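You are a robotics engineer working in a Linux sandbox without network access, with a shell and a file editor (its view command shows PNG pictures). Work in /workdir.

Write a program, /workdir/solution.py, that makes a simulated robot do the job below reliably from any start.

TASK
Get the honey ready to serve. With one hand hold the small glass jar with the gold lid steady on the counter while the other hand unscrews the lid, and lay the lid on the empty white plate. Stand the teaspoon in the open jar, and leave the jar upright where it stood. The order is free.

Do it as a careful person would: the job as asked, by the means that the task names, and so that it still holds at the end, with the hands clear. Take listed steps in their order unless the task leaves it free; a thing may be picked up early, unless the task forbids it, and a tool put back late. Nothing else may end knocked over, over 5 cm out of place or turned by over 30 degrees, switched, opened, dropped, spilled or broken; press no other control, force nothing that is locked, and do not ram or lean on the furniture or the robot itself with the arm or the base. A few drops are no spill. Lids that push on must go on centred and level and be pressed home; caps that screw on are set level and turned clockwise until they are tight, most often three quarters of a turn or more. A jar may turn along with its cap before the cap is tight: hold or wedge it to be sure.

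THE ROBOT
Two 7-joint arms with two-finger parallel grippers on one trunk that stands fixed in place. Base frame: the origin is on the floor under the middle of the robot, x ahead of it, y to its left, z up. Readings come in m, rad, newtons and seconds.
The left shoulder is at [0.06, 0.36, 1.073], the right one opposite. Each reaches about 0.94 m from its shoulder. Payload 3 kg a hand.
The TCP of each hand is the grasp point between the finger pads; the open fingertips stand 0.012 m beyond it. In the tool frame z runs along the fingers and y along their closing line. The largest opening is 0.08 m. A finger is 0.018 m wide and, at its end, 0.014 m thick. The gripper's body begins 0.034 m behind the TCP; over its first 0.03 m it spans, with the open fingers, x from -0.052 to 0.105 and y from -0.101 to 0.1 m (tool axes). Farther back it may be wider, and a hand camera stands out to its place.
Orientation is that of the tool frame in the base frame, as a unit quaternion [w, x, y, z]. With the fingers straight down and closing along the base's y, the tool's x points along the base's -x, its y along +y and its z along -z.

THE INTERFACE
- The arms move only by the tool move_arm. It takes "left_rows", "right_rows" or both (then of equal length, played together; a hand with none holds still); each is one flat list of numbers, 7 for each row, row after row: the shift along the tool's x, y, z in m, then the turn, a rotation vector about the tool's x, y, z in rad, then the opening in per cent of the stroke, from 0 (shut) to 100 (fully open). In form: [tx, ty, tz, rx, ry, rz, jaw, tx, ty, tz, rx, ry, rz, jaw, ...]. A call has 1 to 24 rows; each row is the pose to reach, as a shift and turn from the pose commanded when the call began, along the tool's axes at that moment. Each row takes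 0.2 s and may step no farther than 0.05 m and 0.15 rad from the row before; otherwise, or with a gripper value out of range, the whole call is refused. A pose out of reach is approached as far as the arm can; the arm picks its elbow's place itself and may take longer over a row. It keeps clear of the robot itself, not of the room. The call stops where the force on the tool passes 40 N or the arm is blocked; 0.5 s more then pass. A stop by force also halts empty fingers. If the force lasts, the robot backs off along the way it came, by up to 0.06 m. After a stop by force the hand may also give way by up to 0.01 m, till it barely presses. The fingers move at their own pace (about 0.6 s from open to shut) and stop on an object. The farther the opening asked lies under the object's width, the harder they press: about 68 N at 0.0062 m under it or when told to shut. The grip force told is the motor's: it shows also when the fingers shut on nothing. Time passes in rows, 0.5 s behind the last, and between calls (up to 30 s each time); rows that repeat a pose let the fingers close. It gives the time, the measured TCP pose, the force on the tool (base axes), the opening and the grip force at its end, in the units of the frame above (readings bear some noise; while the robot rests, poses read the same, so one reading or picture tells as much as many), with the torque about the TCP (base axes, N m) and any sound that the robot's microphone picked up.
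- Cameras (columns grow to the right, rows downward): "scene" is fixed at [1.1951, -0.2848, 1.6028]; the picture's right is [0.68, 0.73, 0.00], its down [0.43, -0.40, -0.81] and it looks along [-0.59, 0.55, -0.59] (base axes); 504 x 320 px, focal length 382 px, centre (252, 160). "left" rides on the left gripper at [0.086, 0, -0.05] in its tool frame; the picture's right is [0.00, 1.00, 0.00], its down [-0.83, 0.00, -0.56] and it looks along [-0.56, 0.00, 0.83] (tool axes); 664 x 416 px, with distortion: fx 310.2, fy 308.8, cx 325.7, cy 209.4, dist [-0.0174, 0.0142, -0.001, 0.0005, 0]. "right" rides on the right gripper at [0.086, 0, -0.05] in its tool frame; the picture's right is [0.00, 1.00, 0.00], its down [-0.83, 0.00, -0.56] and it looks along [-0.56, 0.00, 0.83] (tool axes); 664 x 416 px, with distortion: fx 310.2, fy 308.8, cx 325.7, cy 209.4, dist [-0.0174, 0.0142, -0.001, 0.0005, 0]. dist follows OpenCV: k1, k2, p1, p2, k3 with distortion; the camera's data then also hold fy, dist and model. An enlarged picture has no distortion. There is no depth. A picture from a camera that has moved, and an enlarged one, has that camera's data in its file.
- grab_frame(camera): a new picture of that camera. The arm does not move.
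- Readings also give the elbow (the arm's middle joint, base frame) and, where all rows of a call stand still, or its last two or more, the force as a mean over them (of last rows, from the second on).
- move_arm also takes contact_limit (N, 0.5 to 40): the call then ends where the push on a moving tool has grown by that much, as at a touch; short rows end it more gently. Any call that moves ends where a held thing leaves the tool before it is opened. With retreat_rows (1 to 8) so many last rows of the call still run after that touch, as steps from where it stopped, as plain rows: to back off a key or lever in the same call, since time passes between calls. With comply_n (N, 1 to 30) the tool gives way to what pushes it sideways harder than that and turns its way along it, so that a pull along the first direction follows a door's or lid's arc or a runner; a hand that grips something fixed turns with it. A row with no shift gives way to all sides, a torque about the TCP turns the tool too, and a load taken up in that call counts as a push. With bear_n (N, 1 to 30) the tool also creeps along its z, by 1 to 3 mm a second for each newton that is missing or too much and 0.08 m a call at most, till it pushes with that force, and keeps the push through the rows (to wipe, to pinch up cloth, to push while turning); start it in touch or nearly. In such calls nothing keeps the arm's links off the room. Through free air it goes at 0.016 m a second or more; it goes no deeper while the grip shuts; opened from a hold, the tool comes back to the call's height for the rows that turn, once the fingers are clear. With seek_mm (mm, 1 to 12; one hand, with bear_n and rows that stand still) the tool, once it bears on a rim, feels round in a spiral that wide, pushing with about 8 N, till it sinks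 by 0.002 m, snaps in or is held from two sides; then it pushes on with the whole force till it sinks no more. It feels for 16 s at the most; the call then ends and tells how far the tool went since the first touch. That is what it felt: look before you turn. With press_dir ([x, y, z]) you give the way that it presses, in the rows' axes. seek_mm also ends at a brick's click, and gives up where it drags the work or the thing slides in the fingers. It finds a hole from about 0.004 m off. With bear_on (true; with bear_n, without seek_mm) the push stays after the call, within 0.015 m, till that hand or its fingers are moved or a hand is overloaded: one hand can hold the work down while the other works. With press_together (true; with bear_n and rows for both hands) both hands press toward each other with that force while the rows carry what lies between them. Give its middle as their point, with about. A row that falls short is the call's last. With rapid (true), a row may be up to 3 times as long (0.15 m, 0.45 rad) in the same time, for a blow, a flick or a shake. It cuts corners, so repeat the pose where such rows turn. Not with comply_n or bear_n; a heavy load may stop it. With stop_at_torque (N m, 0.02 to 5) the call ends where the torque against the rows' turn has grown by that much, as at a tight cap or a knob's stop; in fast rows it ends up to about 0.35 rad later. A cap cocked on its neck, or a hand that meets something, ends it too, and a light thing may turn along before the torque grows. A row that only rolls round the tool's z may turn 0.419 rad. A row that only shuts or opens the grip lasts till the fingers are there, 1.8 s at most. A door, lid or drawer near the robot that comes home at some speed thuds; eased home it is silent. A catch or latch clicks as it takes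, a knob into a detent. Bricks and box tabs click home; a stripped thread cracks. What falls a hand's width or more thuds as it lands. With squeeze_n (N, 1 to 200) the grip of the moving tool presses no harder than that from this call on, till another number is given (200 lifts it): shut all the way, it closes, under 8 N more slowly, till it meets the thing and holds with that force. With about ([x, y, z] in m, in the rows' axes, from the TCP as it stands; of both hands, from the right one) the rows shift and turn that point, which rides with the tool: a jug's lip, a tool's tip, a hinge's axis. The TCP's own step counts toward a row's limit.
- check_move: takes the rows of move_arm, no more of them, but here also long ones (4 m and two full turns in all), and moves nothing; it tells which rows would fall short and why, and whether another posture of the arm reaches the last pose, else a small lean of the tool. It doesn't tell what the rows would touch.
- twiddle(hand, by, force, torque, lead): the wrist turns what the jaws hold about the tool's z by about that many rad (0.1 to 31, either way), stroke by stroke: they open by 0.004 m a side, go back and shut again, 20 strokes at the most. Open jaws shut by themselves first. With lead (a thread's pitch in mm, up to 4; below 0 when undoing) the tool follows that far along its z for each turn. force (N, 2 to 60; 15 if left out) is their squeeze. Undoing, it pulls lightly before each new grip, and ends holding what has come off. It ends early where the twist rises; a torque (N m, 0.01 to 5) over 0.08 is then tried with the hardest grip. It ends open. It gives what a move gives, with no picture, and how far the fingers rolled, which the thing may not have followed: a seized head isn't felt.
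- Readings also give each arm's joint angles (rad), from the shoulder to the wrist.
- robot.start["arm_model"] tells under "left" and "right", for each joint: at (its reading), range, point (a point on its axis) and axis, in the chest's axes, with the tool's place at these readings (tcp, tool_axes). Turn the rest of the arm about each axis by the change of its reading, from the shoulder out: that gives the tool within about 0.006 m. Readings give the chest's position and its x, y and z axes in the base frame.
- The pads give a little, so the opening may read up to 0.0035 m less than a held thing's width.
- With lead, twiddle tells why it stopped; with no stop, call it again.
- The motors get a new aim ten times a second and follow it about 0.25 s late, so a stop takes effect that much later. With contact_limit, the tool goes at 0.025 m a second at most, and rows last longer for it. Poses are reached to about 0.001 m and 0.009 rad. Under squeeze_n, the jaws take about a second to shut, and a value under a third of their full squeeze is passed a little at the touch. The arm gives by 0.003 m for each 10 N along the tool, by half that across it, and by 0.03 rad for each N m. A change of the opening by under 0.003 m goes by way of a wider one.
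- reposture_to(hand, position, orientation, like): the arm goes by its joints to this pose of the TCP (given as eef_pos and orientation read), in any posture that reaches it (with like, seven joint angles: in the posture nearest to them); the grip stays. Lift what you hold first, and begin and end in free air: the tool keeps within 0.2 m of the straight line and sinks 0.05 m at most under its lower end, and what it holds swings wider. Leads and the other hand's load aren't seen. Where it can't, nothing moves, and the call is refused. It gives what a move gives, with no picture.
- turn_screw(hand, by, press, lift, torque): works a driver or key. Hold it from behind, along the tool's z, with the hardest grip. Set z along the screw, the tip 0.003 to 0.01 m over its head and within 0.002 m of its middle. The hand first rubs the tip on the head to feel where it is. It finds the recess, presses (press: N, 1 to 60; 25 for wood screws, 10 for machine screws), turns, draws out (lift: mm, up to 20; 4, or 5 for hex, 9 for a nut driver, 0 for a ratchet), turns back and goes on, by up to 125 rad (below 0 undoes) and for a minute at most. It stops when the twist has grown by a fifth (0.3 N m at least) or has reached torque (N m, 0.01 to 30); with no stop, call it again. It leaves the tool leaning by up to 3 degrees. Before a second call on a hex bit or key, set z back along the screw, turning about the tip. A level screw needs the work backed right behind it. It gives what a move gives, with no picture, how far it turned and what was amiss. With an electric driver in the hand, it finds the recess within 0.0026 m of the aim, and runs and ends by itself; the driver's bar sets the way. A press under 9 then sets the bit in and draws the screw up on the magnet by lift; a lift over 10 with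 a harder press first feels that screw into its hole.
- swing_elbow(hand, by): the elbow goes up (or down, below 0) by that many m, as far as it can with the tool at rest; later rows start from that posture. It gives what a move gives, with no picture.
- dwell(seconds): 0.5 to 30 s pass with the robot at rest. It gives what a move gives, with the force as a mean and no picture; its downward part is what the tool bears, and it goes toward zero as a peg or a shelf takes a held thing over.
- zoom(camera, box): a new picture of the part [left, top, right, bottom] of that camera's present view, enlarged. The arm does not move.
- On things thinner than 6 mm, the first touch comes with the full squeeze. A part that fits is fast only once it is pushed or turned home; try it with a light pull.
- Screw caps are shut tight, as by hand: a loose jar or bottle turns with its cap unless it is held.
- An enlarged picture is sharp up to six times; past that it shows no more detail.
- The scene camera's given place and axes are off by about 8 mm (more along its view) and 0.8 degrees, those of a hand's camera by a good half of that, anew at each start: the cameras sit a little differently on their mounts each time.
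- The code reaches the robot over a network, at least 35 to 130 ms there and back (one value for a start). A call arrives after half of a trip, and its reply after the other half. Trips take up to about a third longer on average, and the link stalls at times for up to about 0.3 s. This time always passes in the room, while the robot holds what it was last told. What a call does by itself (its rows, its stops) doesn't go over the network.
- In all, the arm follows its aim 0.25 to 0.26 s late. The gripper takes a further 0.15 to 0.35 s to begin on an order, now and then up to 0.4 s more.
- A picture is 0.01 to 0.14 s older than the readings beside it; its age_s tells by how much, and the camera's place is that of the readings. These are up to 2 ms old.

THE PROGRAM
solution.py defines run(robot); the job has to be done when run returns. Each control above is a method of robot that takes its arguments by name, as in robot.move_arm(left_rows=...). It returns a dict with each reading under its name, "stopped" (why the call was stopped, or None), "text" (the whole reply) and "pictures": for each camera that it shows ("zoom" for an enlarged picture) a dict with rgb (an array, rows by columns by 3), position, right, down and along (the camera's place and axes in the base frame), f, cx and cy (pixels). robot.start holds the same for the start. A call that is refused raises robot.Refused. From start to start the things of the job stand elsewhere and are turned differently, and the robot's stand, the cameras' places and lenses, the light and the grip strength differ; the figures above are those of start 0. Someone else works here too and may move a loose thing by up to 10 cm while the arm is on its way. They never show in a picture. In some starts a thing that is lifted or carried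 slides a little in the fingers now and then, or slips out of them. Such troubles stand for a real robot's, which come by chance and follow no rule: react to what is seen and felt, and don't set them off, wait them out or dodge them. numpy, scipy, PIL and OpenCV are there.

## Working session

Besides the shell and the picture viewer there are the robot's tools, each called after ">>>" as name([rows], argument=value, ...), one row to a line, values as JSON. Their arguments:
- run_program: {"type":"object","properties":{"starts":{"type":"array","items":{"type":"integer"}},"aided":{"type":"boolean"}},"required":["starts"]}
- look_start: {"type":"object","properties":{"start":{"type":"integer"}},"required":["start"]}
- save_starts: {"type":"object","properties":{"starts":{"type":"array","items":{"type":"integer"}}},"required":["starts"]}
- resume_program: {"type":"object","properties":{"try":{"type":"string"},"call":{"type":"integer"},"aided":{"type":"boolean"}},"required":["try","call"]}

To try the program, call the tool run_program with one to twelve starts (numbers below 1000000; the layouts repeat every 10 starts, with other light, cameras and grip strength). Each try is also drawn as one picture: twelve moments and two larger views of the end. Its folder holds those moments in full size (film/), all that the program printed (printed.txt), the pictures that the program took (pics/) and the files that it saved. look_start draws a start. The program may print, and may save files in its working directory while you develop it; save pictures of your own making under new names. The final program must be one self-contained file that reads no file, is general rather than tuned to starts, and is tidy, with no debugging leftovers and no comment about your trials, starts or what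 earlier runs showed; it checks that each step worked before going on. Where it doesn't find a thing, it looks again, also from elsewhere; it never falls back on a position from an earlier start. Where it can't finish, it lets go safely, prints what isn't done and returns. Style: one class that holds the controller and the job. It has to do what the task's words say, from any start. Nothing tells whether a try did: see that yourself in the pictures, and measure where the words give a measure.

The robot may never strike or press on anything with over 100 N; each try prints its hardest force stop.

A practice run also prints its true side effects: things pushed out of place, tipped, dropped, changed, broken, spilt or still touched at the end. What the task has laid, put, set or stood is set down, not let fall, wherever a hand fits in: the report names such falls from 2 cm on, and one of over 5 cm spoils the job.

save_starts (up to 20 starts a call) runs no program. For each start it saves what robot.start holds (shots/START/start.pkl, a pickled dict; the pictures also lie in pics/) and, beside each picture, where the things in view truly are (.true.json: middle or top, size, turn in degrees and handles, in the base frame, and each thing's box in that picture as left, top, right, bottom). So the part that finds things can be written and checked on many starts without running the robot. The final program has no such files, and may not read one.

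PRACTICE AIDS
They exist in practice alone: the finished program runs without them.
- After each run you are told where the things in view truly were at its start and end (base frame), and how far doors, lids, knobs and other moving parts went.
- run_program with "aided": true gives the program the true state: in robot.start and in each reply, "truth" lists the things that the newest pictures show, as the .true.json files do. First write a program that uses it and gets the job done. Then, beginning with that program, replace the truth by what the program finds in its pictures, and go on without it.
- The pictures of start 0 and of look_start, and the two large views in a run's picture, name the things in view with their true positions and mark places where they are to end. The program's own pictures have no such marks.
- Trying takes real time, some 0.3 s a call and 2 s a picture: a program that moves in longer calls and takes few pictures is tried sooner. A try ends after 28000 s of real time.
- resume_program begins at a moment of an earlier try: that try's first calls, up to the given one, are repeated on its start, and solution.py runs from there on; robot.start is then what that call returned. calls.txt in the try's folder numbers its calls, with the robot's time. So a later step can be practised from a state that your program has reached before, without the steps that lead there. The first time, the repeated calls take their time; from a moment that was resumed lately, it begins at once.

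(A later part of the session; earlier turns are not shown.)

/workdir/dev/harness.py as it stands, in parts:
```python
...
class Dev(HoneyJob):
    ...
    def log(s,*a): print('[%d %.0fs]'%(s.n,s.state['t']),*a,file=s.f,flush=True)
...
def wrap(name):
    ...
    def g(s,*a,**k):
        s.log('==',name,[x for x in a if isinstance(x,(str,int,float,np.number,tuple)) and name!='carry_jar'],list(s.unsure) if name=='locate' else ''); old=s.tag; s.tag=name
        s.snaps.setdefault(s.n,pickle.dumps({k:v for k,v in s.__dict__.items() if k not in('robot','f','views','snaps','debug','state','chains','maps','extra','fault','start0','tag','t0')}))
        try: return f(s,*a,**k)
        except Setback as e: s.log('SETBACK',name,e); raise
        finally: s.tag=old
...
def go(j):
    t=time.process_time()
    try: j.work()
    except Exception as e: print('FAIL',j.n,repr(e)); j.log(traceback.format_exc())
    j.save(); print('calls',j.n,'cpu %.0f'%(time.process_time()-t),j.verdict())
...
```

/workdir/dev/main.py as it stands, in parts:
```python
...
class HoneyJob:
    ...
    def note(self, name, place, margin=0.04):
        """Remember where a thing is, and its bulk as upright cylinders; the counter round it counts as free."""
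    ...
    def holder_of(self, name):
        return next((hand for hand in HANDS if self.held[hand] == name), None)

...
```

```bash
cd /workdir; for f in 026_start16 044_start33 040_start12; do echo $f; grep -m1 -B8 "not where it was\|not to be seen where" runs/$f/log.txt | cut -c1-170; done; python - <<'EOF'
import re,glob,numpy as np
# jumps of resting things between two looks with no hand low
for f in sorted(glob.glob('/workdir/runs/0[2-5]*/log.txt')):
    last={}; touched=set(); step=''
    for l in open(f):
        m=re.search(r'== (\w+)',l)
        if m:
            step=m.group(1)
            if step in('take_jar',): touched|={'honey jar','lid'}
            if step in('swing_plate','push_plate_back'): touched|={'side plate'}
        if 'squeeze_n\': 6}' in l or ('pick_spoon'==step and 'contact_limit' in l): touched.add('teaspoon')
        m=re.search(r'TRUTH (.*?) \[(.*?)\]',l)
        if m:
            p=np.array(m.group(2).split(),float); n=m.group(1)
            if n in last and n not in touched and np.linalg.norm(p-last[n])>0.01 and not l.startswith('[235'): print(f.split('/')[3],step,l.strip()[:90],'from',last[n]); touched.add(n)
            last[n]=p
EOF
```

```text
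026_start16
[292 533s] reposture_to right {} p [ 0.7334 -0.1558  1.2341] F [0.2, 0.0, 0.5] T [0.0, -0.04, 0.0] w 0.0797 clr [0.228 0.229] 
[295 536s] reposture_to right {} p [ 0.5585 -0.0456  1.2345] F [0.5, -0.2, -0.1] T [0.02, 0.03, -0.04] w 0.0797 clr [0.241 0.204] 
[299 538s]     find_spoon 13 -> [  0.486  -0.576 273.   ] score 1.7 err mm [   2. -407.]
[299 538s] == fetch_spoon [] 
[299 538s] == pick_spoon ['right', (25, True)] 
[300 555s] reposture_to right {} p [ 0.6002 -0.3413  1.1562] F [-0.4, -0.3, -0.2] T [-0.02, -0.01, -0.01] w 0.0797 clr [0.237 0.171] 
[301 557s] reposture_to right {} p [ 0.4862 -0.584   1.0811] F [-0.2, 0.6, -0.4] T [0.01, 0.0, 0.01] w 0.0797 clr [0.176 0.077] 
[303 558s]     find_spoon 1 -> None score 1.33 err mm None
[303 558s] SETBACK pick_spoon the spoon is not to be seen where it was
044_start33
[110 220s] reposture_to right {} p [ 0.6745 -0.2709  1.1547] F [0.1, -0.1, -0.2] T [0.02, -0.03, 0.05] w 0.0793 clr [0.218 0.208] 
[110 220s]    TRUTH teaspoon [ 0.627 -0.315  1.157] -100.0 85
[112 221s]     find_spoon 1 -> [  0.51  -0.38 252.  ] score 2.45 err mm [-118.  -65.]
[112 221s] == fetch_spoon [] 
[112 221s] == pick_spoon ['right', (25, True)] 
[113 228s] reposture_to right {} p [ 0.5213 -0.344   1.0755] F [0.0, -1.0, -0.2] T [-0.01, -0.02, -0.01] w 0.0793 clr [0.217 0.129] 
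[113 228s]    TRUTH teaspoon [ 0.463 -0.371  1.076] -117.0 85
[115 229s]     find_spoon 1 -> None score 1.06 err mm None
[115 229s] SETBACK pick_spoon the spoon is not to be seen where it was
040_start12
[68 143s] == swing_plate [] 
[69 146s] reposture_to left {} p [ 0.6743 -0.128   1.0447] F [-0.2, 0.6, -0.7] T [0.04, 0.02, 0.01] w 0.0061 clr [0.113 0.09 ] 
[69 146s]    TRUTH teaspoon [ 0.709 -0.159  1.035] -38.0 45
[70 147s] reposture_to left {} p [ 0.7703 -0.0934  1.0676] F [0.2, -0.4, 0.0] T [-0.01, 0.01, 0.0] w 0.0061 clr [0.074 0.088] 
[70 147s]    TRUTH teaspoon [ 0.811 -0.114  1.052] -20.0 71
[71 148s] reposture_to left {} p [0.9541 0.1704 1.0489] F [-0.2, -0.5, -0.4] T [0.0, 0.01, 0.01] w 0.0061 clr [0.05  0.027] 
[71 148s]    TRUTH teaspoon [0.993 0.167 1.021] 7.0 107
[73 150s]     find_plate 1 -> None score [ 0. -1.] err mm None
[73 150s] SETBACK swing_plate the plate is not to be seen where it was
020_start20  [84 239s]    TRUTH teaspoon [ 0.793 -0.136  1.032] 105.0 18 from [0.651 0.026 0.932]
021_start20  [84 239s]    TRUTH teaspoon [ 0.793 -0.136  1.032] 105.0 18 from [0.651 0.026 0.932]
028_start2  [68 140s]    TRUTH teaspoon [ 0.708 -0.103  1.07 ] -58.0 15 from [ 0.677 -0.071  0.932]
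033_start2  [70 144s]    TRUTH teaspoon [ 0.737 -0.056  1.094] -20.0 34 from [ 0.677 -0.071  0.932]
035_start2  [70 142s]    TRUTH teaspoon [ 0.724 -0.079  1.091] -28.0 36 from [ 0.677 -0.071  0.932]
036_start2  [69 141s]    TRUTH teaspoon [0.745 0.009 1.096] -42.0 8 from [ 0.677 -0.071  0.932]
036_start2  [83 160s]    TRUTH side plate [1.109 0.196 0.945] 110.0 12 from [1.112 0.196 0.935]
037_start2  [68 140s]    TRUTH teaspoon [ 0.765 -0.013  1.116] -30.0 18 from [ 0.677 -0.071  0.932]
037_start2  [86 162s]    TRUTH side plate [1.126 0.249 0.935] 112.0 0 from [1.112 0.196 0.935]
038_start2  [68 140s]    TRUTH teaspoon [ 0.748 -0.057  1.086] -25.0 25 from [ 0.677 -0.071  0.932]
038_start2  [92 170s]    TRUTH side plate [1.096 0.188 0.94 ] 89.0 6 from [1.111 0.195 0.937]
039_start2  [68 140s]    TRUTH teaspoon [ 0.737 -0.057  1.079] -40.0 9 from [ 0.677 -0.071  0.932]
039_start2  [76 152s]    TRUTH side plate [1.104 0.19  0.935] 99.0 0 from [1.112 0.196 0.935]
042_start22 swing_plate [72 146s]    TRUTH teaspoon [0.831 0.049 1.213] -12.0 34 from [ 0.677 -0.071  0.932]
```

```bash
cd /workdir/dev; cat > faults.py <<'EOF'
from harness import *
JARS=[(0.588,0.189),(0.809,0.253),(0.844,0.137),(0.602,0.001),(0.575,-0.026),(0.611,0.183),(0.57,-0.165),(0.615,0),(0.732,0.244),(0.925,0.08)]
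def layout(j):
    p=j.T.get('honey jar',j.T.get('lid'))[0][:2]
    return int(np.argmin(np.linalg.norm(np.array(JARS)-p,axis=1)))
def once(cond,act,count=1):
    st={'n':0}
    def fault(s,c,k):
        if cond(s,c,k):
            st['n']+=1
            if st['n']==count: s.log('FAULT',act.__name__); act(s)
    return fault
def drop(name):
    def dropping(s):
        h=s.holder_of(name)
        s.robot.move_arm(**{h+'_rows':[0,0,0,0,0,0,100]*5})
        if name=='jar': return s.state.update(s.robot.move_arm(**{h+'_rows':[0,0,0,0,0,0,0]*4}))
        s.state.update(s.robot.move_arm(**{h+'_rows':[0,0,0,0,0,0,0]*4}))
    return dropping
def offset(**by):
    def offsetting(s):
        for n,d in by.items():
            bare=s.bare.copy(); s.note(n,s.at[n]+d)
    return offsetting
def both(*fs):
    def fault(s,c,k):
        for f in fs: f(s,c,k)
    return fault
def in_step(tag,control=None,**kw):
    return lambda s,c,k: s.tag==tag and (control is None or c==control) and all(k.get(a)==b for a,b in kw.items())
def after_step(j,name,act):
    f=getattr(j,name); st={'n':0}
    def g(*a,**k):
        r=f(*a,**k); st['n']+=1
        if st['n']==1: j.log('FAULT',act.__name__); act(j)
        return r
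    setattr(j,name,g)
def start(robot,table):
    j=Dev(robot); f=table[layout(j)](j)
    if f: j.fault=f; j.__class__.fault=None
    go(j)
EOF
cat > ../solution.py <<'EOF'
import sys; sys.path.insert(0,'/workdir/dev')
from faults import *
TABLE={
0: lambda j: once(in_step('lay_lid','reposture_to'),drop('lid'),2),
3: lambda j: once(in_step('lay_lid','move_arm'),drop('lid')),
4: lambda j: once(in_step('stand_spoon','move_arm',contact_limit=2.5),drop('spoon')),
5: lambda j: after_step(j,'survey',offset(jar=(0.07,-0.07),plate=(-0.07,-0.07),spoon=(0.08,-0.06,0))),
6: lambda j: once(lambda s,c,k: s.tag=='open_jar' and s.jar_open,drop('lid'),2),
7: lambda j: once(in_step('aim_spoon','dwell'),drop('spoon')),
9: lambda j: once(in_step('carry_jar','move_arm',contact_limit=4),drop('jar')),
8: lambda j: after_step(j,'pick_spoon',offset(jar=(-0.07,-0.07))),
}
def run(robot): start(robot,TABLE)
EOF
sed -i "s/'start0','tag','t0')/'start0','tag','t0','survey','pick_spoon','lay_lid','open_jar')/" harness.py
```

```text
(no output)
```

>>> run_program(starts=[60,53,54,55,56,57,58,59], aided=true)

```text
start 60: the program ran to its end; ended at 396 s after 227 calls; force stops 0; side effects: none; picture: runs/053_start60/film.png
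truly, at the start (base frame, m): honey jar middle [0.588, 0.189, 0.973], turned 48.0 degrees; side plate middle [0.951, 0.407, 0.935], turned -27.0 degrees; teaspoon middle [0.651, 0.026, 0.932], turned 31.0 degrees; lid middle [0.588, 0.189, 1.017], turned 48.0 degrees
truly, at the end (base frame, m): honey jar middle [0.589, 0.188, 0.973], turned 48.0 degrees; side plate middle [0.952, 0.408, 0.935], turned -25.0 degrees; teaspoon middle [0.58, 0.177, 0.997], turned 56.0 degrees
truly, parts that move: middle unit top drawer slides from 0 (shut) to 480 (open) mm: 0 at the start, 0 to 0 on the way, 0 at the end
Setback: the lid has slipped out of the left hand
Setback: the left hand has not got the lid
Setback: the left hand has not got the lid
Setback: the left hand has not got the lid
Setback: the left hand has not got the lid
Setback: the left hand has not got the lid
The honey is ready to serve.
calls 225 cpu 75 TRUE lid-plate 0.003 h 0.013 tilt 0 | spoon-jar 0.014 h 0.072 | jar tilt 0

start 53: the program ran to its end; ended at 384 s after 202 calls; force stops 0; side effects: none; picture: runs/053_start53/film.png
truly, at the start (base frame, m): honey jar middle [0.602, 0.001, 0.973], turned 156.0 degrees; side plate middle [0.8, 0.338, 0.935], turned 130.0 degrees; teaspoon middle [0.671, -0.314, 0.932], turned -96.0 degrees; honey jar top [0.602, 0.001, 0.929], turned 156.0 degrees; lid middle [0.602, 0.001, 1.017], turned 156.0 degrees
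truly, at the end (base frame, m): honey jar middle [0.602, 0.0, 0.973], turned 156.0 degrees; side plate middle [0.8, 0.338, 0.935], turned 130.0 degrees; teaspoon middle [0.595, 0.012, 0.996], turned -60.0 degrees; honey jar top [0.602, 0.0, 0.929], turned 156.0 degrees
Setback: the lid has slipped out of the left hand
Setback: the fingers have not found the spoon's handle
Setback: the spoon has slipped out of the right hand
The honey is ready to serve.
calls 200 cpu 85 TRUE lid-plate 0.003 h 0.013 tilt 0 | spoon-jar 0.014 h 0.071 | jar tilt 0

start 54: the program ran to its end; ended at 431 s after 223 calls; force stops 1, the hardest at 40 N; side effects: none; picture: runs/053_start54/film.png
truly, at the start (base frame, m): honey jar middle [0.575, -0.026, 0.973], turned 122.0 degrees; side plate middle [0.888, 0.338, 0.935], turned -108.0 degrees; teaspoon middle [0.869, -0.034, 0.932], turned 19.0 degrees; honey jar top [0.575, -0.026, 0.929], turned 122.0 degrees; lid middle [0.575, -0.026, 1.017], turned 122.0 degrees
truly, at the end (base frame, m): honey jar middle [0.575, -0.026, 0.973], turned 123.0 degrees; side plate middle [0.888, 0.338, 0.935], turned -108.0 degrees; teaspoon middle [0.58, -0.041, 0.997], turned 112.0 degrees; honey jar top [0.575, -0.026, 0.929], turned 123.0 degrees
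Setback: the spoon has slipped out of the right hand
Setback: the spoon has slipped out of the right hand
Setback: the spoon has slipped out of the right hand
Setback: the spoon has slipped out of the right hand
Setback: the spoon has slipped out of the right hand
The honey is ready to serve.
calls 221 cpu 100 TRUE lid-plate 0.001 h 0.013 tilt 0 | spoon-jar 0.016 h 0.072 | jar tilt 0

start 55: the program ran to its end; ended at 288 s after 157 calls; force stops 0; side effects: none; picture: runs/053_start55/film.png
truly, at the start (base frame, m): honey jar middle [0.611, 0.183, 0.973], turned 85.0 degrees; side plate middle [0.754, 0.49, 0.935], turned -42.0 degrees; teaspoon middle [0.589, -0.058, 0.932], turned -157.0 degrees; honey jar top [0.611, 0.183, 0.929], turned 85.0 degrees; lid middle [0.611, 0.183, 1.017], turned 85.0 degrees
truly, at the end (base frame, m): honey jar middle [0.605, 0.18, 0.973], turned 92.0 degrees; side plate middle [0.753, 0.489, 0.935], turned -42.0 degrees; honey jar top [0.605, 0.18, 0.929], turned 92.0 degrees
truly, parts that move: middle unit top drawer slides from 0 (shut) to 480 (open) mm: 0 at the start, 0 to 0 on the way, 0 at the end
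Setback: the jar is not where it was
Setback: the plate is not where it was
Setback: the spoon is not where it was
The honey is ready to serve.
calls 157 cpu 77 TRUE lid-plate 0.001 h 0.013 tilt 0 | spoon-jar 0.014 h 0.071 | jar tilt 0

start 56: the program ran to its end; ended at 312 s after 171 calls; force stops 0; side effects: none; picture: runs/053_start56/film.png
truly, at the start (base frame, m): honey jar middle [0.57, -0.165, 0.973], turned -2.0 degrees; side plate middle [0.635, 0.213, 0.935], turned -86.0 degrees; teaspoon middle [0.76, -0.077, 0.932], turned 127.0 degrees; honey jar top [0.57, -0.165, 0.929], turned -2.0 degrees; lid middle [0.57, -0.165, 1.017], turned -2.0 degrees
truly, at the end (base frame, m): honey jar middle [0.57, -0.167, 0.973], turned -2.0 degrees; side plate middle [0.635, 0.213, 0.935], turned -86.0 degrees; teaspoon middle [0.558, -0.159, 0.996], turned -43.0 degrees; honey jar top [0.57, -0.167, 0.929], turned -2.0 degrees; lid middle [0.635, 0.215, 0.938], turned 161.0 degrees
Setback: the lid has slipped out of the left hand
The honey is ready to serve.
calls 169 cpu 72 TRUE lid-plate 0.002 h 0.013 tilt 180 | spoon-jar 0.014 h 0.071 | jar tilt 0

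start 57: the program ran to its end; ended at 487 s after 268 calls; force stops 0; side effects: teaspoon is still touched; picture: runs/053_start57/film.png
truly, at the start (base frame, m): honey jar middle [0.615, 0.0, 0.973], turned 155.0 degrees; side plate middle [0.786, 0.384, 0.935], turned -151.0 degrees; teaspoon middle [0.801, -0.024, 0.932], turned -19.0 degrees; honey jar top [0.615, 0.0, 0.929], turned 155.0 degrees; lid middle [0.615, 0.0, 1.017], turned 155.0 degrees
truly, at the end (base frame, m): honey jar middle [0.613, 0.002, 0.973], turned 155.0 degrees; side plate middle [0.786, 0.384, 0.935], turned -151.0 degrees; teaspoon middle [0.613, 0.003, 1.018], turned -61.0 degrees; middle unit top drawer middle [0.745, 0.207, 0.77], slid to 0.0 (shut 0.0, open 0.48); lid middle [0.784, 0.384, 0.938], turned 90.0 degrees
truly, parts that move: middle unit top drawer slides from 0 (shut) to 480 (open) mm: 0 at the start, 0 to 0 on the way, 0 at the end
Setback: the spoon has slipped out of the left hand
Setback: the fingers have not found the spoon's handle
FAIL 266 RuntimeError('dev time limit')
calls 266 cpu 122 TRUE lid-plate 0.002 h 0.013 tilt 0 | spoon-jar 0.001 h 0.093 | jar tilt 0

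start 58: the program ran to its end; ended at 476 s after 242 calls; force stops 0; side effects: none; picture: runs/053_start58/film.png
truly, at the start (base frame, m): honey jar middle [0.732, 0.244, 0.973], turned -15.0 degrees; side plate middle [0.479, 0.44, 0.935], turned 63.0 degrees; teaspoon middle [0.472, -0.275, 0.932], turned 116.0 degrees; honey jar top [0.732, 0.244, 0.929], turned -15.0 degrees; lid middle [0.732, 0.244, 1.017], turned -15.0 degrees
truly, at the end (base frame, m): honey jar middle [0.739, 0.264, 0.973], turned -13.0 degrees; side plate middle [0.479, 0.44, 0.935], turned 63.0 degrees; teaspoon middle [0.784, 0.11, 0.932], turned -104.0 degrees; honey jar top [0.739, 0.264, 0.929], turned -13.0 degrees; lid middle [0.478, 0.438, 0.938], turned -42.0 degrees
Setback: the spoon has slipped out of the right hand
Setback: the fingers have not found the spoon's handle
Setback: the fingers have not come down beside the spoon
Setback: the fingers have not come down beside the spoon
Setback: the fingers have not come down beside the spoon
Setback: the fingers have not come down beside the spoon
Setback: the fingers have not come down beside the spoon
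Setback: the fingers have not come down beside the spoon
Setback: the fingers have not come down beside the spoon
Setback: the spoon has been fetched again and again to no avail
Setback: the spoon has been fetched again and again to no avail
Setback: the spoon has been fetched again and again to no avail
Setback: the spoon has been fetched again and again to no avail
Not done: standing the spoon in the jar; a last look at it all.
calls 242 cpu 130 TRUE lid-plate 0.002 h 0.013 tilt 0 | spoon-jar 0.160 h 0.007 | jar tilt 0

start 59: the program ran to its end; ended at 453 s after 231 calls; force stops 0; side effects: none; picture: runs/053_start59/film.png
truly, at the start (base frame, m): honey jar middle [0.925, 0.08, 0.973], turned 115.0 degrees; side plate middle [0.871, 0.436, 0.935], turned 157.0 degrees; teaspoon middle [0.723, 0.094, 0.932], turned -73.0 degrees; honey jar top [0.925, 0.08, 0.929], turned 115.0 degrees
truly, at the end (base frame, m): honey jar middle [0.924, 0.08, 0.973], turned 115.0 degrees; side plate middle [0.871, 0.436, 0.935], turned 157.0 degrees; teaspoon middle [0.921, 0.065, 0.997], turned 81.0 degrees; honey jar top [0.924, 0.08, 0.929], turned 115.0 degrees
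truly, parts that move: middle unit top drawer slides from 0 (shut) to 480 (open) mm: 0 at the start, 0 to 0 on the way, 0 at the end
Setback: the left hand was stopped: stopped in row 2 (left hand): the force on the tool changed by as much as was asked; the commanded pose now lies on the row's line, as far along as the tool got
The honey is ready to serve.
calls 229 cpu 79 TRUE lid-plate 0.001 h 0.013 tilt 0 | spoon-jar 0.015 h 0.072 | jar tilt 0
```

```bash
cd /workdir; cat solution.py | head -20; for k in 60 56; do echo "#### $k"; grep "==\|SETBACK\|FAULT\|TRUTH lid\|find_lid\|squeeze\|contact_limit': 2.5" runs/053_start$k/log.txt | sed -n '/FAULT/,/fetch_spoon/p' | cut -c1-200; done
```

```text
import sys; sys.path.insert(0,'/workdir/dev')
from faults import *
TABLE={
0: lambda j: once(in_step('lay_lid','reposture_to'),drop('lid'),2),
3: lambda j: once(in_step('lay_lid','move_arm'),drop('lid')),
4: lambda j: once(in_step('stand_spoon','move_arm',contact_limit=2.5),drop('spoon')),
5: lambda j: after_step(j,'survey',offset(jar=(0.07,-0.07),plate=(-0.07,-0.07),spoon=(0.08,-0.06,0))),
6: lambda j: once(lambda s,c,k: s.tag=='open_jar' and s.jar_open,drop('lid'),2),
7: lambda j: once(in_step('aim_spoon','dwell'),drop('spoon')),
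9: lambda j: once(in_step('carry_jar','move_arm',contact_limit=4),drop('jar')),
8: lambda j: after_step(j,'pick_spoon',offset(jar=(-0.07,-0.07))),
}
def run(robot): start(robot,TABLE)
#### 60
[73 150s] FAULT dropping
[74 155s]    TRUTH lid [0.853 0.289 0.932] -86.0 0
[74 155s] SETBACK lay_lid the lid has slipped out of the left hand
[74 155s] == recover [] 
[75 157s] move_arm left {'squeeze_n': 200} p [0.8369 0.3127 1.1578] F [-0.4, 0.3, 0.4] T [-0.01, 0.02, 0.03] w 0.0182 clr [0.202 0.206] 
[76 159s] move_arm left {'squeeze_n': 200} p [0.8363 0.3131 1.1576] F [-0.1, 0.7, -0.2] T [-0.02, 0.01, 0.0] w 0.0802 clr [0.202 0.201] 
[77 160s] move_arm right {'contact_limit': 2.5} p [0.588  0.1857 0.9846] F [0.8, 0.1, 0.3] T [0.05, -0.01, 0.01] w 0.0694 clr [ 0.033 -0.012] ['stopped in row 3 (right hand): the force on the tool cha
[78 162s] move_arm right {'squeeze_n': 200} p [0.5881 0.1848 0.9848] F [1.1, -0.4, 0.2] T [0.0, 0.01, -0.03] w 0.0799 clr [0.035 0.001] 
[80 166s] == locate [] ['lid', 'jar']
[86 175s] == locate [] ['lid']
[89 179s]     find_lid 1 -> [0.853  0.2897] score [0.88 0.64] err mm [-0.   0.7]
[89 179s] == pick_lid [] 
[93 184s]     find_lid 1 -> [0.8538 0.2893] score [0.89 0.67] err mm [0.8 0.3]
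[95 189s] move_arm left {'contact_limit': 2.5} p [0.8537 0.2893 0.9573] F [-1.0, -0.7, -1.4] T [-0.01, 0.02, 0.0] w 0.0801 clr [0.063 0.005] ['stopped in row 10 (left hand): the force on the tool chan
[96 191s] move_arm left {'squeeze_n': 60} p [0.8538 0.2895 0.9574] F [0.1, 0.7, 0.4] T [0.02, -0.03, -0.01] w 0.0001 clr [0.063 0.002] 
[96 191s] SETBACK pick_lid the left hand has not got the lid
[96 191s] == recover [] 
[97 193s] move_arm left {'squeeze_n': 200} p [0.8538 0.2895 0.9574] F [-0.1, 0.2, -0.8] T [0.0, -0.01, 0.0] w 0.018 clr [0.063 0.002] 
[100 199s] move_arm left {'squeeze_n': 200} p [0.8163 0.3108 1.0846] F [0.3, -0.4, -0.4] T [-0.01, 0.01, 0.03] w 0.0795 clr [0.16  0.132] 
[100 199s] == locate [] ['lid']
[103 201s]     find_lid 1 -> [0.853  0.2897] score [0.89 0.66] err mm [-0.   0.7]
[103 201s] == pick_lid [] 
[106 204s]     find_lid 1 -> [0.8542 0.2893] score [0.9  0.68] err mm [1.2 0.3]
[108 209s] move_arm left {'contact_limit': 2.5} p [0.8554 0.2891 0.9589] F [-0.4, 0.3, -0.4] T [-0.02, -0.04, -0.01] w 0.0795 clr [0.063 0.005] ['stopped in row 10 (left hand): the force on the tool c
[109 211s] move_arm left {'squeeze_n': 60} p [0.8548 0.2884 0.9588] F [-0.7, -0.3, 0.1] T [0.0, -0.04, -0.02] w 0.0002 clr [0.063 0.002] 
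[109 211s] SETBACK pick_lid the left hand has not got the lid
[109 211s] == recover [] 
[110 213s] move_arm left {'squeeze_n': 200} p [0.8548 0.2885 0.9588] F [0.6, -0.1, -0.5] T [0.0, 0.04, -0.01] w 0.018 clr [0.063 0.002] 
[113 219s] move_arm left {'squeeze_n': 200} p [0.8174 0.3103 1.0848] F [0.0, -0.8, -0.3] T [0.01, 0.01, 0.01] w 0.0801 clr [0.16  0.131] 
[113 219s] == locate [] ['lid']
[116 221s]     find_lid 1 -> [0.8534 0.2897] score [0.89 0.66] err mm [0.4 0.7]
[116 221s] == pick_lid [] 
[119 224s]     find_lid 1 -> [0.8542 0.2893] score [0.9  0.68] err mm [1.2 0.3]
[121 230s] move_arm left {'contact_limit': 2.5} p [0.8538 0.2889 0.9564] F [-1.1, -0.7, -0.1] T [0.0, 0.04, 0.04] w 0.0801 clr [0.061 0.003] ['stopped in row 11 (left hand): the force on the tool chan
[122 232s] move_arm left {'squeeze_n': 60} p [0.8549 0.2888 0.9567] F [0.0, 0.3, -0.5] T [0.01, 0.03, 0.02] w 0.0 clr [0.061 0.001] 
[122 232s] SETBACK pick_lid the left hand has not got the lid
[122 232s] == recover [] 
[123 234s] move_arm left {'squeeze_n': 200} p [0.8549 0.2888 0.9567] F [0.2, -0.3, 0.5] T [0.0, -0.03, 0.03] w 0.018 clr [0.061 0.002] 
[126 240s] move_arm left {'squeeze_n': 200} p [0.8179 0.3107 1.0846] F [0.6, 0.1, 0.2] T [-0.01, -0.01, 0.0] w 0.0801 clr [0.159 0.131] 
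[126 240s] == locate [] ['lid']
[129 242s]     find_lid 1 -> [0.853  0.2897] score [0.88 0.65] err mm [-0.   0.7]
[129 242s] == pick_lid [] 
[132 244s]     find_lid 1 -> [0.8538 0.2893] score [0.9  0.68] err mm [0.8 0.3]
[134 250s] move_arm left {'contact_limit': 2.5} p [0.8538 0.29   0.9554] F [-0.3, 0.8, 0.6] T [0.0, 0.0, 0.0] w 0.0801 clr [0.059 0.003] ['stopped in row 12 (left hand): the force on the tool changed 
[135 252s] move_arm left {'squeeze_n': 60} p [0.8539 0.2901 0.9555] F [0.5, 0.1, 0.4] T [-0.02, -0.03, -0.01] w 0.0 clr [0.059 0.   ] 
[135 252s] SETBACK pick_lid the left hand has not got the lid
[135 252s] == recover [] 
[136 254s] move_arm left {'squeeze_n': 200} p [0.8539 0.2901 0.9555] F [0.0, -0.6, 0.3] T [0.02, 0.02, 0.0] w 0.0176 clr [0.059 0.   ] 
[139 260s] move_arm left {'squeeze_n': 200} p [0.8163 0.3105 1.0836] F [0.6, -0.7, -1.1] T [0.0, 0.0, -0.03] w 0.0796 clr [0.157 0.13 ] 
[139 260s] == locate [] ['lid']
[142 262s]     find_lid 1 -> [0.8534 0.2897] score [0.89 0.66] err mm [0.4 0.7]
[142 262s] == pick_lid [] 
[145 265s]     find_lid 1 -> [0.8542 0.2893] score [0.9  0.68] err mm [1.2 0.3]
[147 270s] move_arm left {'contact_limit': 2.5} p [0.8543 0.2892 0.9555] F [-0.2, -0.7, 0.1] T [-0.01, -0.01, 0.03] w 0.0796 clr [0.06  0.001] ['stopped in row 12 (left hand): the force on the tool ch
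[148 272s] move_arm left {'squeeze_n': 60} p [0.8544 0.2896 0.9557] F [-0.2, -0.6, 0.7] T [0.01, 0.01, 0.01] w 0.0 clr [0.06 0.  ] 
[148 272s] SETBACK pick_lid the left hand has not got the lid
[148 272s] == recover [] 
[149 274s] move_arm left {'squeeze_n': 200} p [0.8544 0.2896 0.9557] F [0.0, -0.3, -0.4] T [0.0, -0.01, -0.02] w 0.0182 clr [0.06 0.  ] 
[152 280s] move_arm left {'squeeze_n': 200} p [0.8171 0.3111 1.0838] F [0.1, -0.4, -0.2] T [0.0, -0.01, 0.01] w 0.0801 clr [0.159 0.131] 
[152 280s] == locate [] ['lid']
[155 282s]     find_lid 1 -> [0.8534 0.2897] score [0.89 0.66] err mm [0.4 0.7]
[155 282s] == pick_lid [] 
[158 285s]     find_lid 1 -> [0.8542 0.2893] score [0.9  0.68] err mm [1.2 0.3]
[160 290s] move_arm left {'contact_limit': 2.5} p [0.8544 0.2887 0.9525] F [-1.0, -0.9, -0.2] T [-0.03, 0.03, 0.0] w 0.0799 clr [0.057 0.001] ['stopped in row 14 (left hand): the force on the tool cha
[161 292s] move_arm left {'squeeze_n': 60} p [0.8544 0.2891 0.9524] F [0.2, -0.1, -0.1] T [-0.01, 0.0, 0.02] w 0.0571 clr [ 0.057 -0.004] 
[162 294s]    TRUTH lid [0.852 0.291 0.991] -86.0 0
[162 294s] == lay_lid [] 
[163 296s]    TRUTH lid [0.862 0.316 1.028] -85.0 3
[164 297s]    TRUTH lid [0.899 0.38  1.029] -73.0 5
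[165 299s]    TRUTH lid [0.948 0.406 1.063] -61.0 1
[168 302s]    TRUTH lid [0.948 0.407 0.949] -61.0 1
[169 304s] move_arm left {'contact_limit': 2.5} p [0.9527 0.4066 0.9589] F [-0.1, 0.5, 1.3] T [-0.03, -0.02, -0.02] w 0.0571 clr [ 0.088 -0.021] ['stopped in row 9 (left hand): the force on the tool c
[169 304s]    TRUTH lid [0.949 0.407 0.939] -61.0 1
[170 306s] move_arm left {'squeeze_n': 200} p [0.9526 0.4066 0.9589] F [0.3, -0.2, 0.4] T [-0.02, -0.01, 0.0] w 0.0748 clr [0.087 0.003] 
[173 311s] move_arm left {'squeeze_n': 200} p [0.9104 0.4078 1.084 ] F [-0.2, -0.3, -0.3] T [0.03, 0.01, 0.01] w 0.0798 clr [0.169 0.129] 
[173 311s] == locate [] ['lid']
[176 314s]     find_lid 1 -> [0.9491 0.4066] score [0.93 0.71] err mm [ 0.1 -0.4]
[176 314s] == fetch_spoon [] 
#### 56
[73 150s] FAULT dropping
[74 157s]    TRUTH lid [ 0.574 -0.04   0.932] 146.0 180
[74 157s] SETBACK open_jar the lid has slipped out of the left hand
[74 157s] == recover [] 
[75 158s] move_arm left {'squeeze_n': 200} p [ 0.5837 -0.1397  1.0897] F [0.3, 0.2, 0.6] T [-0.02, 0.01, -0.01] w 0.0178 clr [0.143 0.055] 
[76 161s] move_arm left {'squeeze_n': 200} p [ 0.5829 -0.1395  1.0901] F [-0.5, 0.4, 0.2] T [0.02, -0.02, 0.0] w 0.0799 clr [0.144 0.058] 
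[77 162s] move_arm right {'contact_limit': 2.5} p [ 0.5673 -0.1695  0.9836] F [-0.9, 0.2, 0.4] T [0.02, -0.04, 0.02] w 0.0691 clr [ 0.031 -0.012] ['stopped in row 2 (right hand): the force on the tool
[78 163s] move_arm right {'squeeze_n': 200} p [ 0.5679 -0.1702  0.9841] F [-0.2, 0.1, -0.3] T [-0.03, 0.02, 0.01] w 0.0801 clr [ 0.033 -0.   ] 
[80 167s] == locate [] ['lid', 'jar']
[86 176s] == locate [] ['lid']
[86 176s] == found_at_jar ['lid'] 
[89 178s]     find_lid 1 -> None score [0.5  0.17] err mm None
[92 181s]     find_lid 1 -> [ 0.5741 -0.0402] score [0.92 0.63] err mm [ 0.1 -0.2]
[92 181s] == pick_lid [] 
[97 189s]     find_lid 1 -> [ 0.5729 -0.0402] score [0.92 0.74] err mm [-1.1 -0.2]
[99 196s] move_arm left {'contact_limit': 2.5} p [ 0.5728 -0.0404  0.9403] F [-0.4, 0.0, 0.5] T [-0.03, 0.03, 0.03] w 0.0798 clr [0.08  0.005] ['stopped in row 22 (left hand): the force on the tool ch
[100 198s] move_arm left {'squeeze_n': 60} p [ 0.5728 -0.04    0.9405] F [-0.3, 0.7, 0.2] T [0.03, -0.01, -0.02] w 0.0582 clr [ 0.08  -0.011] 
[101 200s]    TRUTH lid [ 0.574 -0.04   0.991] 146.0 180
[101 200s] == lay_lid [] 
[102 201s]    TRUTH lid [ 0.585 -0.003  1.   ] 149.0 178
[103 202s]    TRUTH lid [0.607 0.059 1.019] 153.0 178
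[104 203s]    TRUTH lid [0.634 0.215 1.076] 161.0 180
[107 207s]    TRUTH lid [0.635 0.214 0.962] 161.0 179
[108 211s] move_arm left {'contact_limit': 2.5} p [0.6343 0.214  0.9466] F [-0.3, 1.0, 0.3] T [0.0, -0.01, 0.0] w 0.0582 clr [ 0.076 -0.03 ] ['stopped in row 17 (left hand): the force on the tool chan
[108 211s]    TRUTH lid [0.635 0.215 0.938] 161.0 179
[109 212s] move_arm left {'squeeze_n': 200} p [0.6343 0.214  0.9466] F [0.3, 0.6, 0.3] T [-0.03, 0.01, 0.02] w 0.0763 clr [ 0.075 -0.009] 
[112 218s] move_arm left {'squeeze_n': 200} p [0.6638 0.2438 1.0847] F [0.3, 0.3, 0.1] T [-0.01, -0.01, 0.03] w 0.0801 clr [0.201 0.128] 
[112 218s] == locate [] ['lid']
[115 220s]     find_lid 1 -> [0.6343 0.2153] score [0.95 0.75] err mm [-0.7  0.3]
[115 220s] == fetch_spoon [] 
```

```bash
cd /workdir; for k in 58; do echo "#### $k"; grep "==\|SETBACK\|FAULT\|TRUTH\|find_spoon\|find_mouth\|squeeze_n': 6}\|contact_limit': 2.5" runs/053_start$k/log.txt | sed -n '/FAULT/,$p' | grep -v "== fetch\|SETBACK fetch\|== recover" | cut -c1-200 | head -70; done
```

```text
#### 58
[115 238s] FAULT offsetting
[115 238s] == stand_spoon [] 
[116 239s]    TRUTH teaspoon [ 0.577 -0.255  1.015] 106.0 11
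[117 241s]    TRUTH teaspoon [ 0.663 -0.104  1.039] 130.0 52
[118 242s]    TRUTH teaspoon [0.76  0.088 0.932] -135.0 18
[118 242s] SETBACK stand_spoon the spoon has slipped out of the right hand
[120 246s] == locate [] ['spoon']
[126 255s]     find_spoon 1 -> [  0.7585   0.0864 224.    ] score 2.76 err mm [-1.5 -1.6]
[126 255s] == pick_spoon ['left', (10, True, 0)] 
[129 261s]     find_spoon 1 -> [  0.7605   0.0884 224.    ] score 3.69 err mm [0.5 0.4]
[132 271s] move_arm left {'contact_limit': 2.5} p [0.7938 0.1197 0.9385] F [0.4, 0.3, 0.5] T [0.01, 0.02, -0.01] w 0.0304 clr [ 0.08  -0.002] ['stopped in row 19 (left hand): the force on the tool cha
[133 276s] move_arm left {'squeeze_n': 6} p [0.7954 0.1195 0.9455] F [-0.2, -0.5, 0.0] T [0.01, -0.04, 0.0] w 0.0014 clr [ 0.087 -0.004] ['stopped in row 4 (left hand): the held thing left the tool; t
[133 276s]    TRUTH teaspoon [0.763 0.086 0.936] -128.0 92
[133 276s] SETBACK pick_spoon the fingers have not found the spoon's handle
[134 278s]    TRUTH teaspoon [0.772 0.08  0.932] -123.0 18
[137 282s] == locate [] ['spoon']
[141 287s]     find_spoon 1 -> [  0.7725   0.0784 234.    ] score 2.31 err mm [ 0.5 -1.6]
[141 287s] == pick_spoon ['left', (10, True, 30)] 
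[144 294s]     find_spoon 1 -> [  0.7745   0.0784 239.    ] score 3.23 err mm [ 2.5 -1.6]
[147 304s] move_arm left {'contact_limit': 2.5} p [0.7954 0.1084 0.9387] F [-0.9, 0.4, 0.7] T [-0.02, 0.03, 0.02] w 0.0495 clr [0.064 0.001] ['stopped in row 17 (left hand): the force on the tool chan
[148 309s] move_arm left {'squeeze_n': 6} p [0.7957 0.1083 0.9389] F [0.6, 0.1, -0.6] T [-0.03, 0.0, 0.0] w 0.0032 clr [ 0.064 -0.011] 
[148 309s]    TRUTH teaspoon [0.792 0.071 0.935] -102.0 80
[149 312s]    TRUTH teaspoon [0.795 0.11  0.935] -99.0 84
[150 314s]    TRUTH teaspoon [0.784 0.11  0.932] -104.0 13
[153 319s] == locate [] ['spoon']
[156 322s]     find_spoon 1 -> [  0.7814   0.1123 257.    ] score 2.59 err mm [-2.6  2.3]
[156 322s] == pick_spoon ['left', (40, True, 0)] 
[159 329s]     find_spoon 1 -> [  0.7834   0.1123 257.    ] score 3.22 err mm [-0.6  2.3]
[162 336s] move_arm left {'contact_limit': 2.5} p [0.7921 0.1508 0.9788] F [-1.0, -0.4, 0.2] T [0.03, 0.0, 0.0] w 0.0301 clr [0.104 0.011] ['stopped in row 2 (left hand): the force on the tool changed
[162 336s] SETBACK pick_spoon the fingers have not come down beside the spoon
[165 342s] == locate [] ['spoon']
[168 344s]     find_spoon 1 -> [  0.7834   0.1143 257.    ] score 3.2 err mm [-0.6  4.3]
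[168 344s] == pick_spoon ['left', (40, True, 0)] 
[171 352s]     find_spoon 1 -> [  0.7814   0.1103 257.    ] score 3.11 err mm [-2.6  0.3]
[173 358s]    TRUTH honey jar [0.739 0.264 0.973] -12.0 0
[174 359s] move_arm left {'contact_limit': 2.5} p [0.7911 0.1548 0.9689] F [-0.2, 0.3, 0.5] T [0.02, 0.02, 0.01] w 0.0302 clr [0.098 0.011] ['stopped in row 2 (left hand): the force on the tool change
[174 359s] SETBACK pick_spoon the fingers have not come down beside the spoon
[177 364s] == locate [] ['spoon']
[180 367s]     find_spoon 1 -> [  0.7814   0.1103 257.    ] score 3.09 err mm [-2.6  0.3]
[180 367s] == pick_spoon ['left', (40, True, 0)] 
[183 372s]     find_spoon 1 -> [  0.7834   0.1123 257.    ] score 3.29 err mm [-0.6  2.3]
[186 379s] move_arm left {'contact_limit': 2.5} p [0.7925 0.1556 0.9701] F [0.3, 0.0, 0.0] T [-0.02, 0.02, 0.0] w 0.0304 clr [0.101 0.014] ['stopped in row 2 (left hand): the force on the tool changed
[186 379s] SETBACK pick_spoon the fingers have not come down beside the spoon
[189 385s] == locate [] ['spoon']
[192 387s]     find_spoon 1 -> [  0.7834   0.1123 257.    ] score 3.27 err mm [-0.6  2.3]
[192 387s] == pick_spoon ['left', (40, True, 0)] 
[195 393s]     find_spoon 1 -> [  0.7794   0.1083 257.    ] score 3.15 err mm [-4.6 -1.7]
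[198 400s] move_arm left {'contact_limit': 2.5} p [0.788  0.1503 0.968 ] F [0.0, -1.1, 1.1] T [0.18, 0.06, 0.13] w 0.0302 clr [0.093 0.006] ['stopped in row 2 (left hand): the force on the tool change
[198 400s] SETBACK pick_spoon the fingers have not come down beside the spoon
[201 406s] == locate [] ['spoon']
[204 408s]     find_spoon 1 -> [  0.7814   0.1123 257.    ] score 3.13 err mm [-2.6  2.3]
[204 408s] == pick_spoon ['left', (40, True, 0)] 
[207 414s]     find_spoon 1 -> [  0.7834   0.1123 257.    ] score 3.2 err mm [-0.6  2.3]
[210 420s] move_arm left {'contact_limit': 2.5} p [0.7936 0.1574 0.9703] F [1.0, 0.7, 1.2] T [0.07, 0.12, -0.05] w 0.0306 clr [0.102 0.015] ['stopped in row 3 (left hand): the force on the tool change
[210 420s] SETBACK pick_spoon the fingers have not come down beside the spoon
[213 426s] == locate [] ['spoon']
[216 428s]     find_spoon 1 -> [  0.7834   0.1123 257.    ] score 3.13 err mm [-0.6  2.3]
[216 428s] == pick_spoon ['left', (40, True, 0)] 
[219 434s]     find_spoon 1 -> [  0.7834   0.1123 257.    ] score 3.16 err mm [-0.6  2.3]
[222 441s] move_arm left {'contact_limit': 2.5} p [0.794  0.1565 0.97  ] F [0.0, 1.0, 0.4] T [0.02, 0.05, -0.01] w 0.0302 clr [0.102 0.015] ['stopped in row 3 (left hand): the force on the tool change
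[222 441s] SETBACK pick_spoon the fingers have not come down beside the spoon
[225 447s] == locate [] ['spoon']
[228 449s]     find_spoon 1 -> [  0.7834   0.1143 257.    ] score 3.13 err mm [-0.6  4.3]
[228 449s] == pick_spoon ['left', (40, True, 0)] 
[231 455s]     find_spoon 1 -> [  0.7814   0.1083 257.    ] score 3.31 err mm [-2.6 -1.7]
[234 461s] move_arm left {'contact_limit': 2.5} p [0.7911 0.1512 0.9683] F [0.6, -0.4, 2.7] T [0.23, 0.16, 0.02] w 0.0301 clr [0.096 0.01 ] ['stopped in row 2 (left hand): the force on the tool change
[234 461s] SETBACK pick_spoon the fingers have not come down beside the spoon
[237 467s] == locate [] ['spoon']
[240 469s]     find_spoon 1 -> [  0.7834   0.1123 257.    ] score 3.15 err mm [-0.6  2.3]
[240 469s] == wind_up [] 
```

```bash
cd /workdir; for k in 54 57 53; do echo "#### $k"; grep "==\|SETBACK\|FAULT\|TRUTH\|find_spoon\|spoon_in_jar\|passed its limit" runs/053_start$k/log.txt | sed -n '/FAULT/,$p' | grep -v "== fetch\|SETBACK fetch\|== recover\|== locate" | cut -c1-170 | head -48; done; grep -n "passed its limit" runs/053_start54/log.txt | cut -c1-250
```

```text
#### 54
[192 385s] FAULT dropping
[193 394s]    TRUTH teaspoon [ 0.58  -0.041  0.997] 112.0 80
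[193 394s] SETBACK stand_spoon the spoon has slipped out of the right hand
[197 401s] == found_at_jar ['spoon'] 
[205 410s]     spoon_in_jar True [0.053 0.007 0.047]
[205 410s] == inspect [] 
[216 422s] == wind_up [] 
#### 57
[114 227s] FAULT dropping
[115 232s]    TRUTH teaspoon [0.568 0.05  0.932] 12.0 0
[117 235s] SETBACK aim_spoon the spoon has slipped out of the left hand
[117 235s] SETBACK stand_spoon the spoon has slipped out of the left hand
[119 238s] == found_at_jar ['spoon'] 
[127 249s]     spoon_in_jar False [0.018 0.004 0.749]
[130 252s]     find_spoon 1 -> None score 1.74 err mm None
[133 256s]     find_spoon 2 -> None score 1.77 err mm None
[139 267s]     find_spoon 3 -> None score 1.8 err mm None
[145 279s]     find_spoon 4 -> None score 1.8 err mm None
[145 279s] == tour [] 
[176 316s]     find_spoon 13 -> [ 0.54   0.042 18.   ] score 1.74 err mm [-28.  -8.]
[176 316s] == pick_spoon ['right', (25, True, 0)] 
[179 334s]     find_spoon 1 -> [ 0.54   0.044 17.   ] score 2.62 err mm [-28.  -6.]
[183 346s] SETBACK pick_spoon the fingers have not found the spoon's handle
[187 354s] == found_at_jar ['spoon'] 
[194 364s]     spoon_in_jar False [0.019 0.004 0.639]
[197 367s]     find_spoon 1 -> None score 1.62 err mm None
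[200 371s]     find_spoon 2 -> None score 1.68 err mm None
[206 382s]     find_spoon 3 -> None score 1.74 err mm None
[211 391s]     find_spoon 4 -> None score 1.8 err mm None
[211 391s] == tour [] 
[243 430s]     find_spoon 13 -> [ 0.566  0.048 11.   ] score 1.7 err mm [-2. -2.]
[243 430s] == pick_spoon ['right', (40, True, 0)] 
[246 447s]     find_spoon 1 -> [ 0.566  0.05  12.   ] score 2.89 err mm [-2.  0.]
[253 467s]    TRUTH teaspoon [0.569 0.051 0.993] 12.0 0
[253 467s] == stand_spoon [] 
[254 468s]    TRUTH teaspoon [0.615 0.043 1.211] -2.0 16
[255 469s]    TRUTH teaspoon [0.64  0.012 1.217] -10.0 16
[256 471s]    TRUTH teaspoon [ 0.682 -0.104  1.115] -44.0 37
[257 473s]    TRUTH teaspoon [ 0.657 -0.075  1.108] -58.0 83
[257 473s] == post_watcher ['left', np.int64(120)] 
[259 477s] == aim_spoon ['right', np.int64(120)] 
[262 480s]    TRUTH teaspoon [0.611 0.004 1.107] -59.0 83
[265 482s]    TRUTH teaspoon [0.612 0.003 1.103] -60.0 85
[266 487s]    TRUTH teaspoon [0.613 0.003 1.018] -61.0 85
#### 53
[76 155s] FAULT dropping
[77 163s]    TRUTH lid [0.801 0.339 0.938] 94.0 0
[77 163s] SETBACK lay_lid the lid has slipped out of the left hand
[92 184s] == pick_lid [] 
[101 202s]    TRUTH lid [0.801 0.34  0.999] 93.0 1
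[101 202s] == lay_lid [] 
[102 204s]    TRUTH lid [0.799 0.339 1.074] 94.0 0
[105 208s]    TRUTH lid [0.799 0.341 0.961] 94.0 0
[106 213s]    TRUTH lid [0.799 0.341 0.938] 94.0 0
[113 222s] == pick_spoon ['right', (25, True, 0)] 
[119 234s]     find_spoon 1 -> [  0.674  -0.312 266.   ] score 3.74 err mm [3. 2.]
[123 249s]    TRUTH teaspoon [ 0.685 -0.313  0.933] -80.0 18
[123 249s] SETBACK pick_spoon the fingers have not found the spoon's handle
[130 259s]     find_spoon 1 -> [  0.686  -0.31  281.   ] score 3.04 err mm [1. 3.]
[130 259s] == pick_spoon ['right', (25, True, 0)] 
[133 266s]     find_spoon 1 -> [  0.686  -0.31  281.   ] score 3.77 err mm [1. 3.]
[138 281s]    TRUTH teaspoon [ 0.685 -0.313  0.932] -79.0 22
[140 284s]    TRUTH teaspoon [ 0.687 -0.313  0.991] -72.0 90
[140 284s] SETBACK pick_spoon the spoon has slipped out of the right hand
[141 286s]    TRUTH teaspoon [ 0.704 -0.305  0.932] -66.0 0
[147 294s]     find_spoon 1 -> [  0.7057  -0.3053 295.    ] score 3.59 err mm [ 1.7 -0.3]
[147 294s] == pick_spoon ['right', (25, True, 0)] 
[150 301s]     find_spoon 1 -> [  0.7057  -0.3053 295.    ] score 4.15 err mm [ 1.7 -0.3]
[157 320s]    TRUTH teaspoon [ 0.705 -0.304  0.979] -66.0 16
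[157 320s] == stand_spoon [] 
[158 321s]    TRUTH teaspoon [ 0.662 -0.246  1.02 ] -69.0 22
[159 322s]    TRUTH teaspoon [ 0.633 -0.2    1.021] -79.0 41
[160 324s]    TRUTH teaspoon [ 0.64  -0.064  1.111] 123.0 98
[160 324s] == post_watcher ['left', np.int64(120)] 
[162 328s] == aim_spoon ['right', np.int64(120)] 
[165 331s]    TRUTH teaspoon [0.595 0.011 1.112] 123.0 98
[168 334s]    TRUTH teaspoon [0.602 0.002 1.11 ] -65.0 82
[171 337s]    TRUTH teaspoon [0.6   0.002 1.105] -61.0 85
[172 341s]    TRUTH teaspoon [0.601 0.002 1.02 ] -61.0 85
[173 345s]    TRUTH teaspoon [0.6   0.003 0.998] -61.0 85
[174 346s]    TRUTH teaspoon [0.595 0.012 0.996] -60.0 76
[177 352s] == found_at_jar ['spoon'] 
[186 362s]     spoon_in_jar True [0.071 0.009 0.034]
[186 362s] == inspect [] 
[198 379s] == wind_up [] 
178:[160 328s] move_arm right {'contact_limit': 2.5} p [ 0.6702 -0.1666  0.9399] F [-0.7, 0.1, 1.4] T [0.03, -0.01, 0.04] w 0.0306 clr [ 0.077 -0.003] ['stops so far: 1, the hardest at 40 N', 'stopped in row 19 (right hand): the force on the tool pas
```

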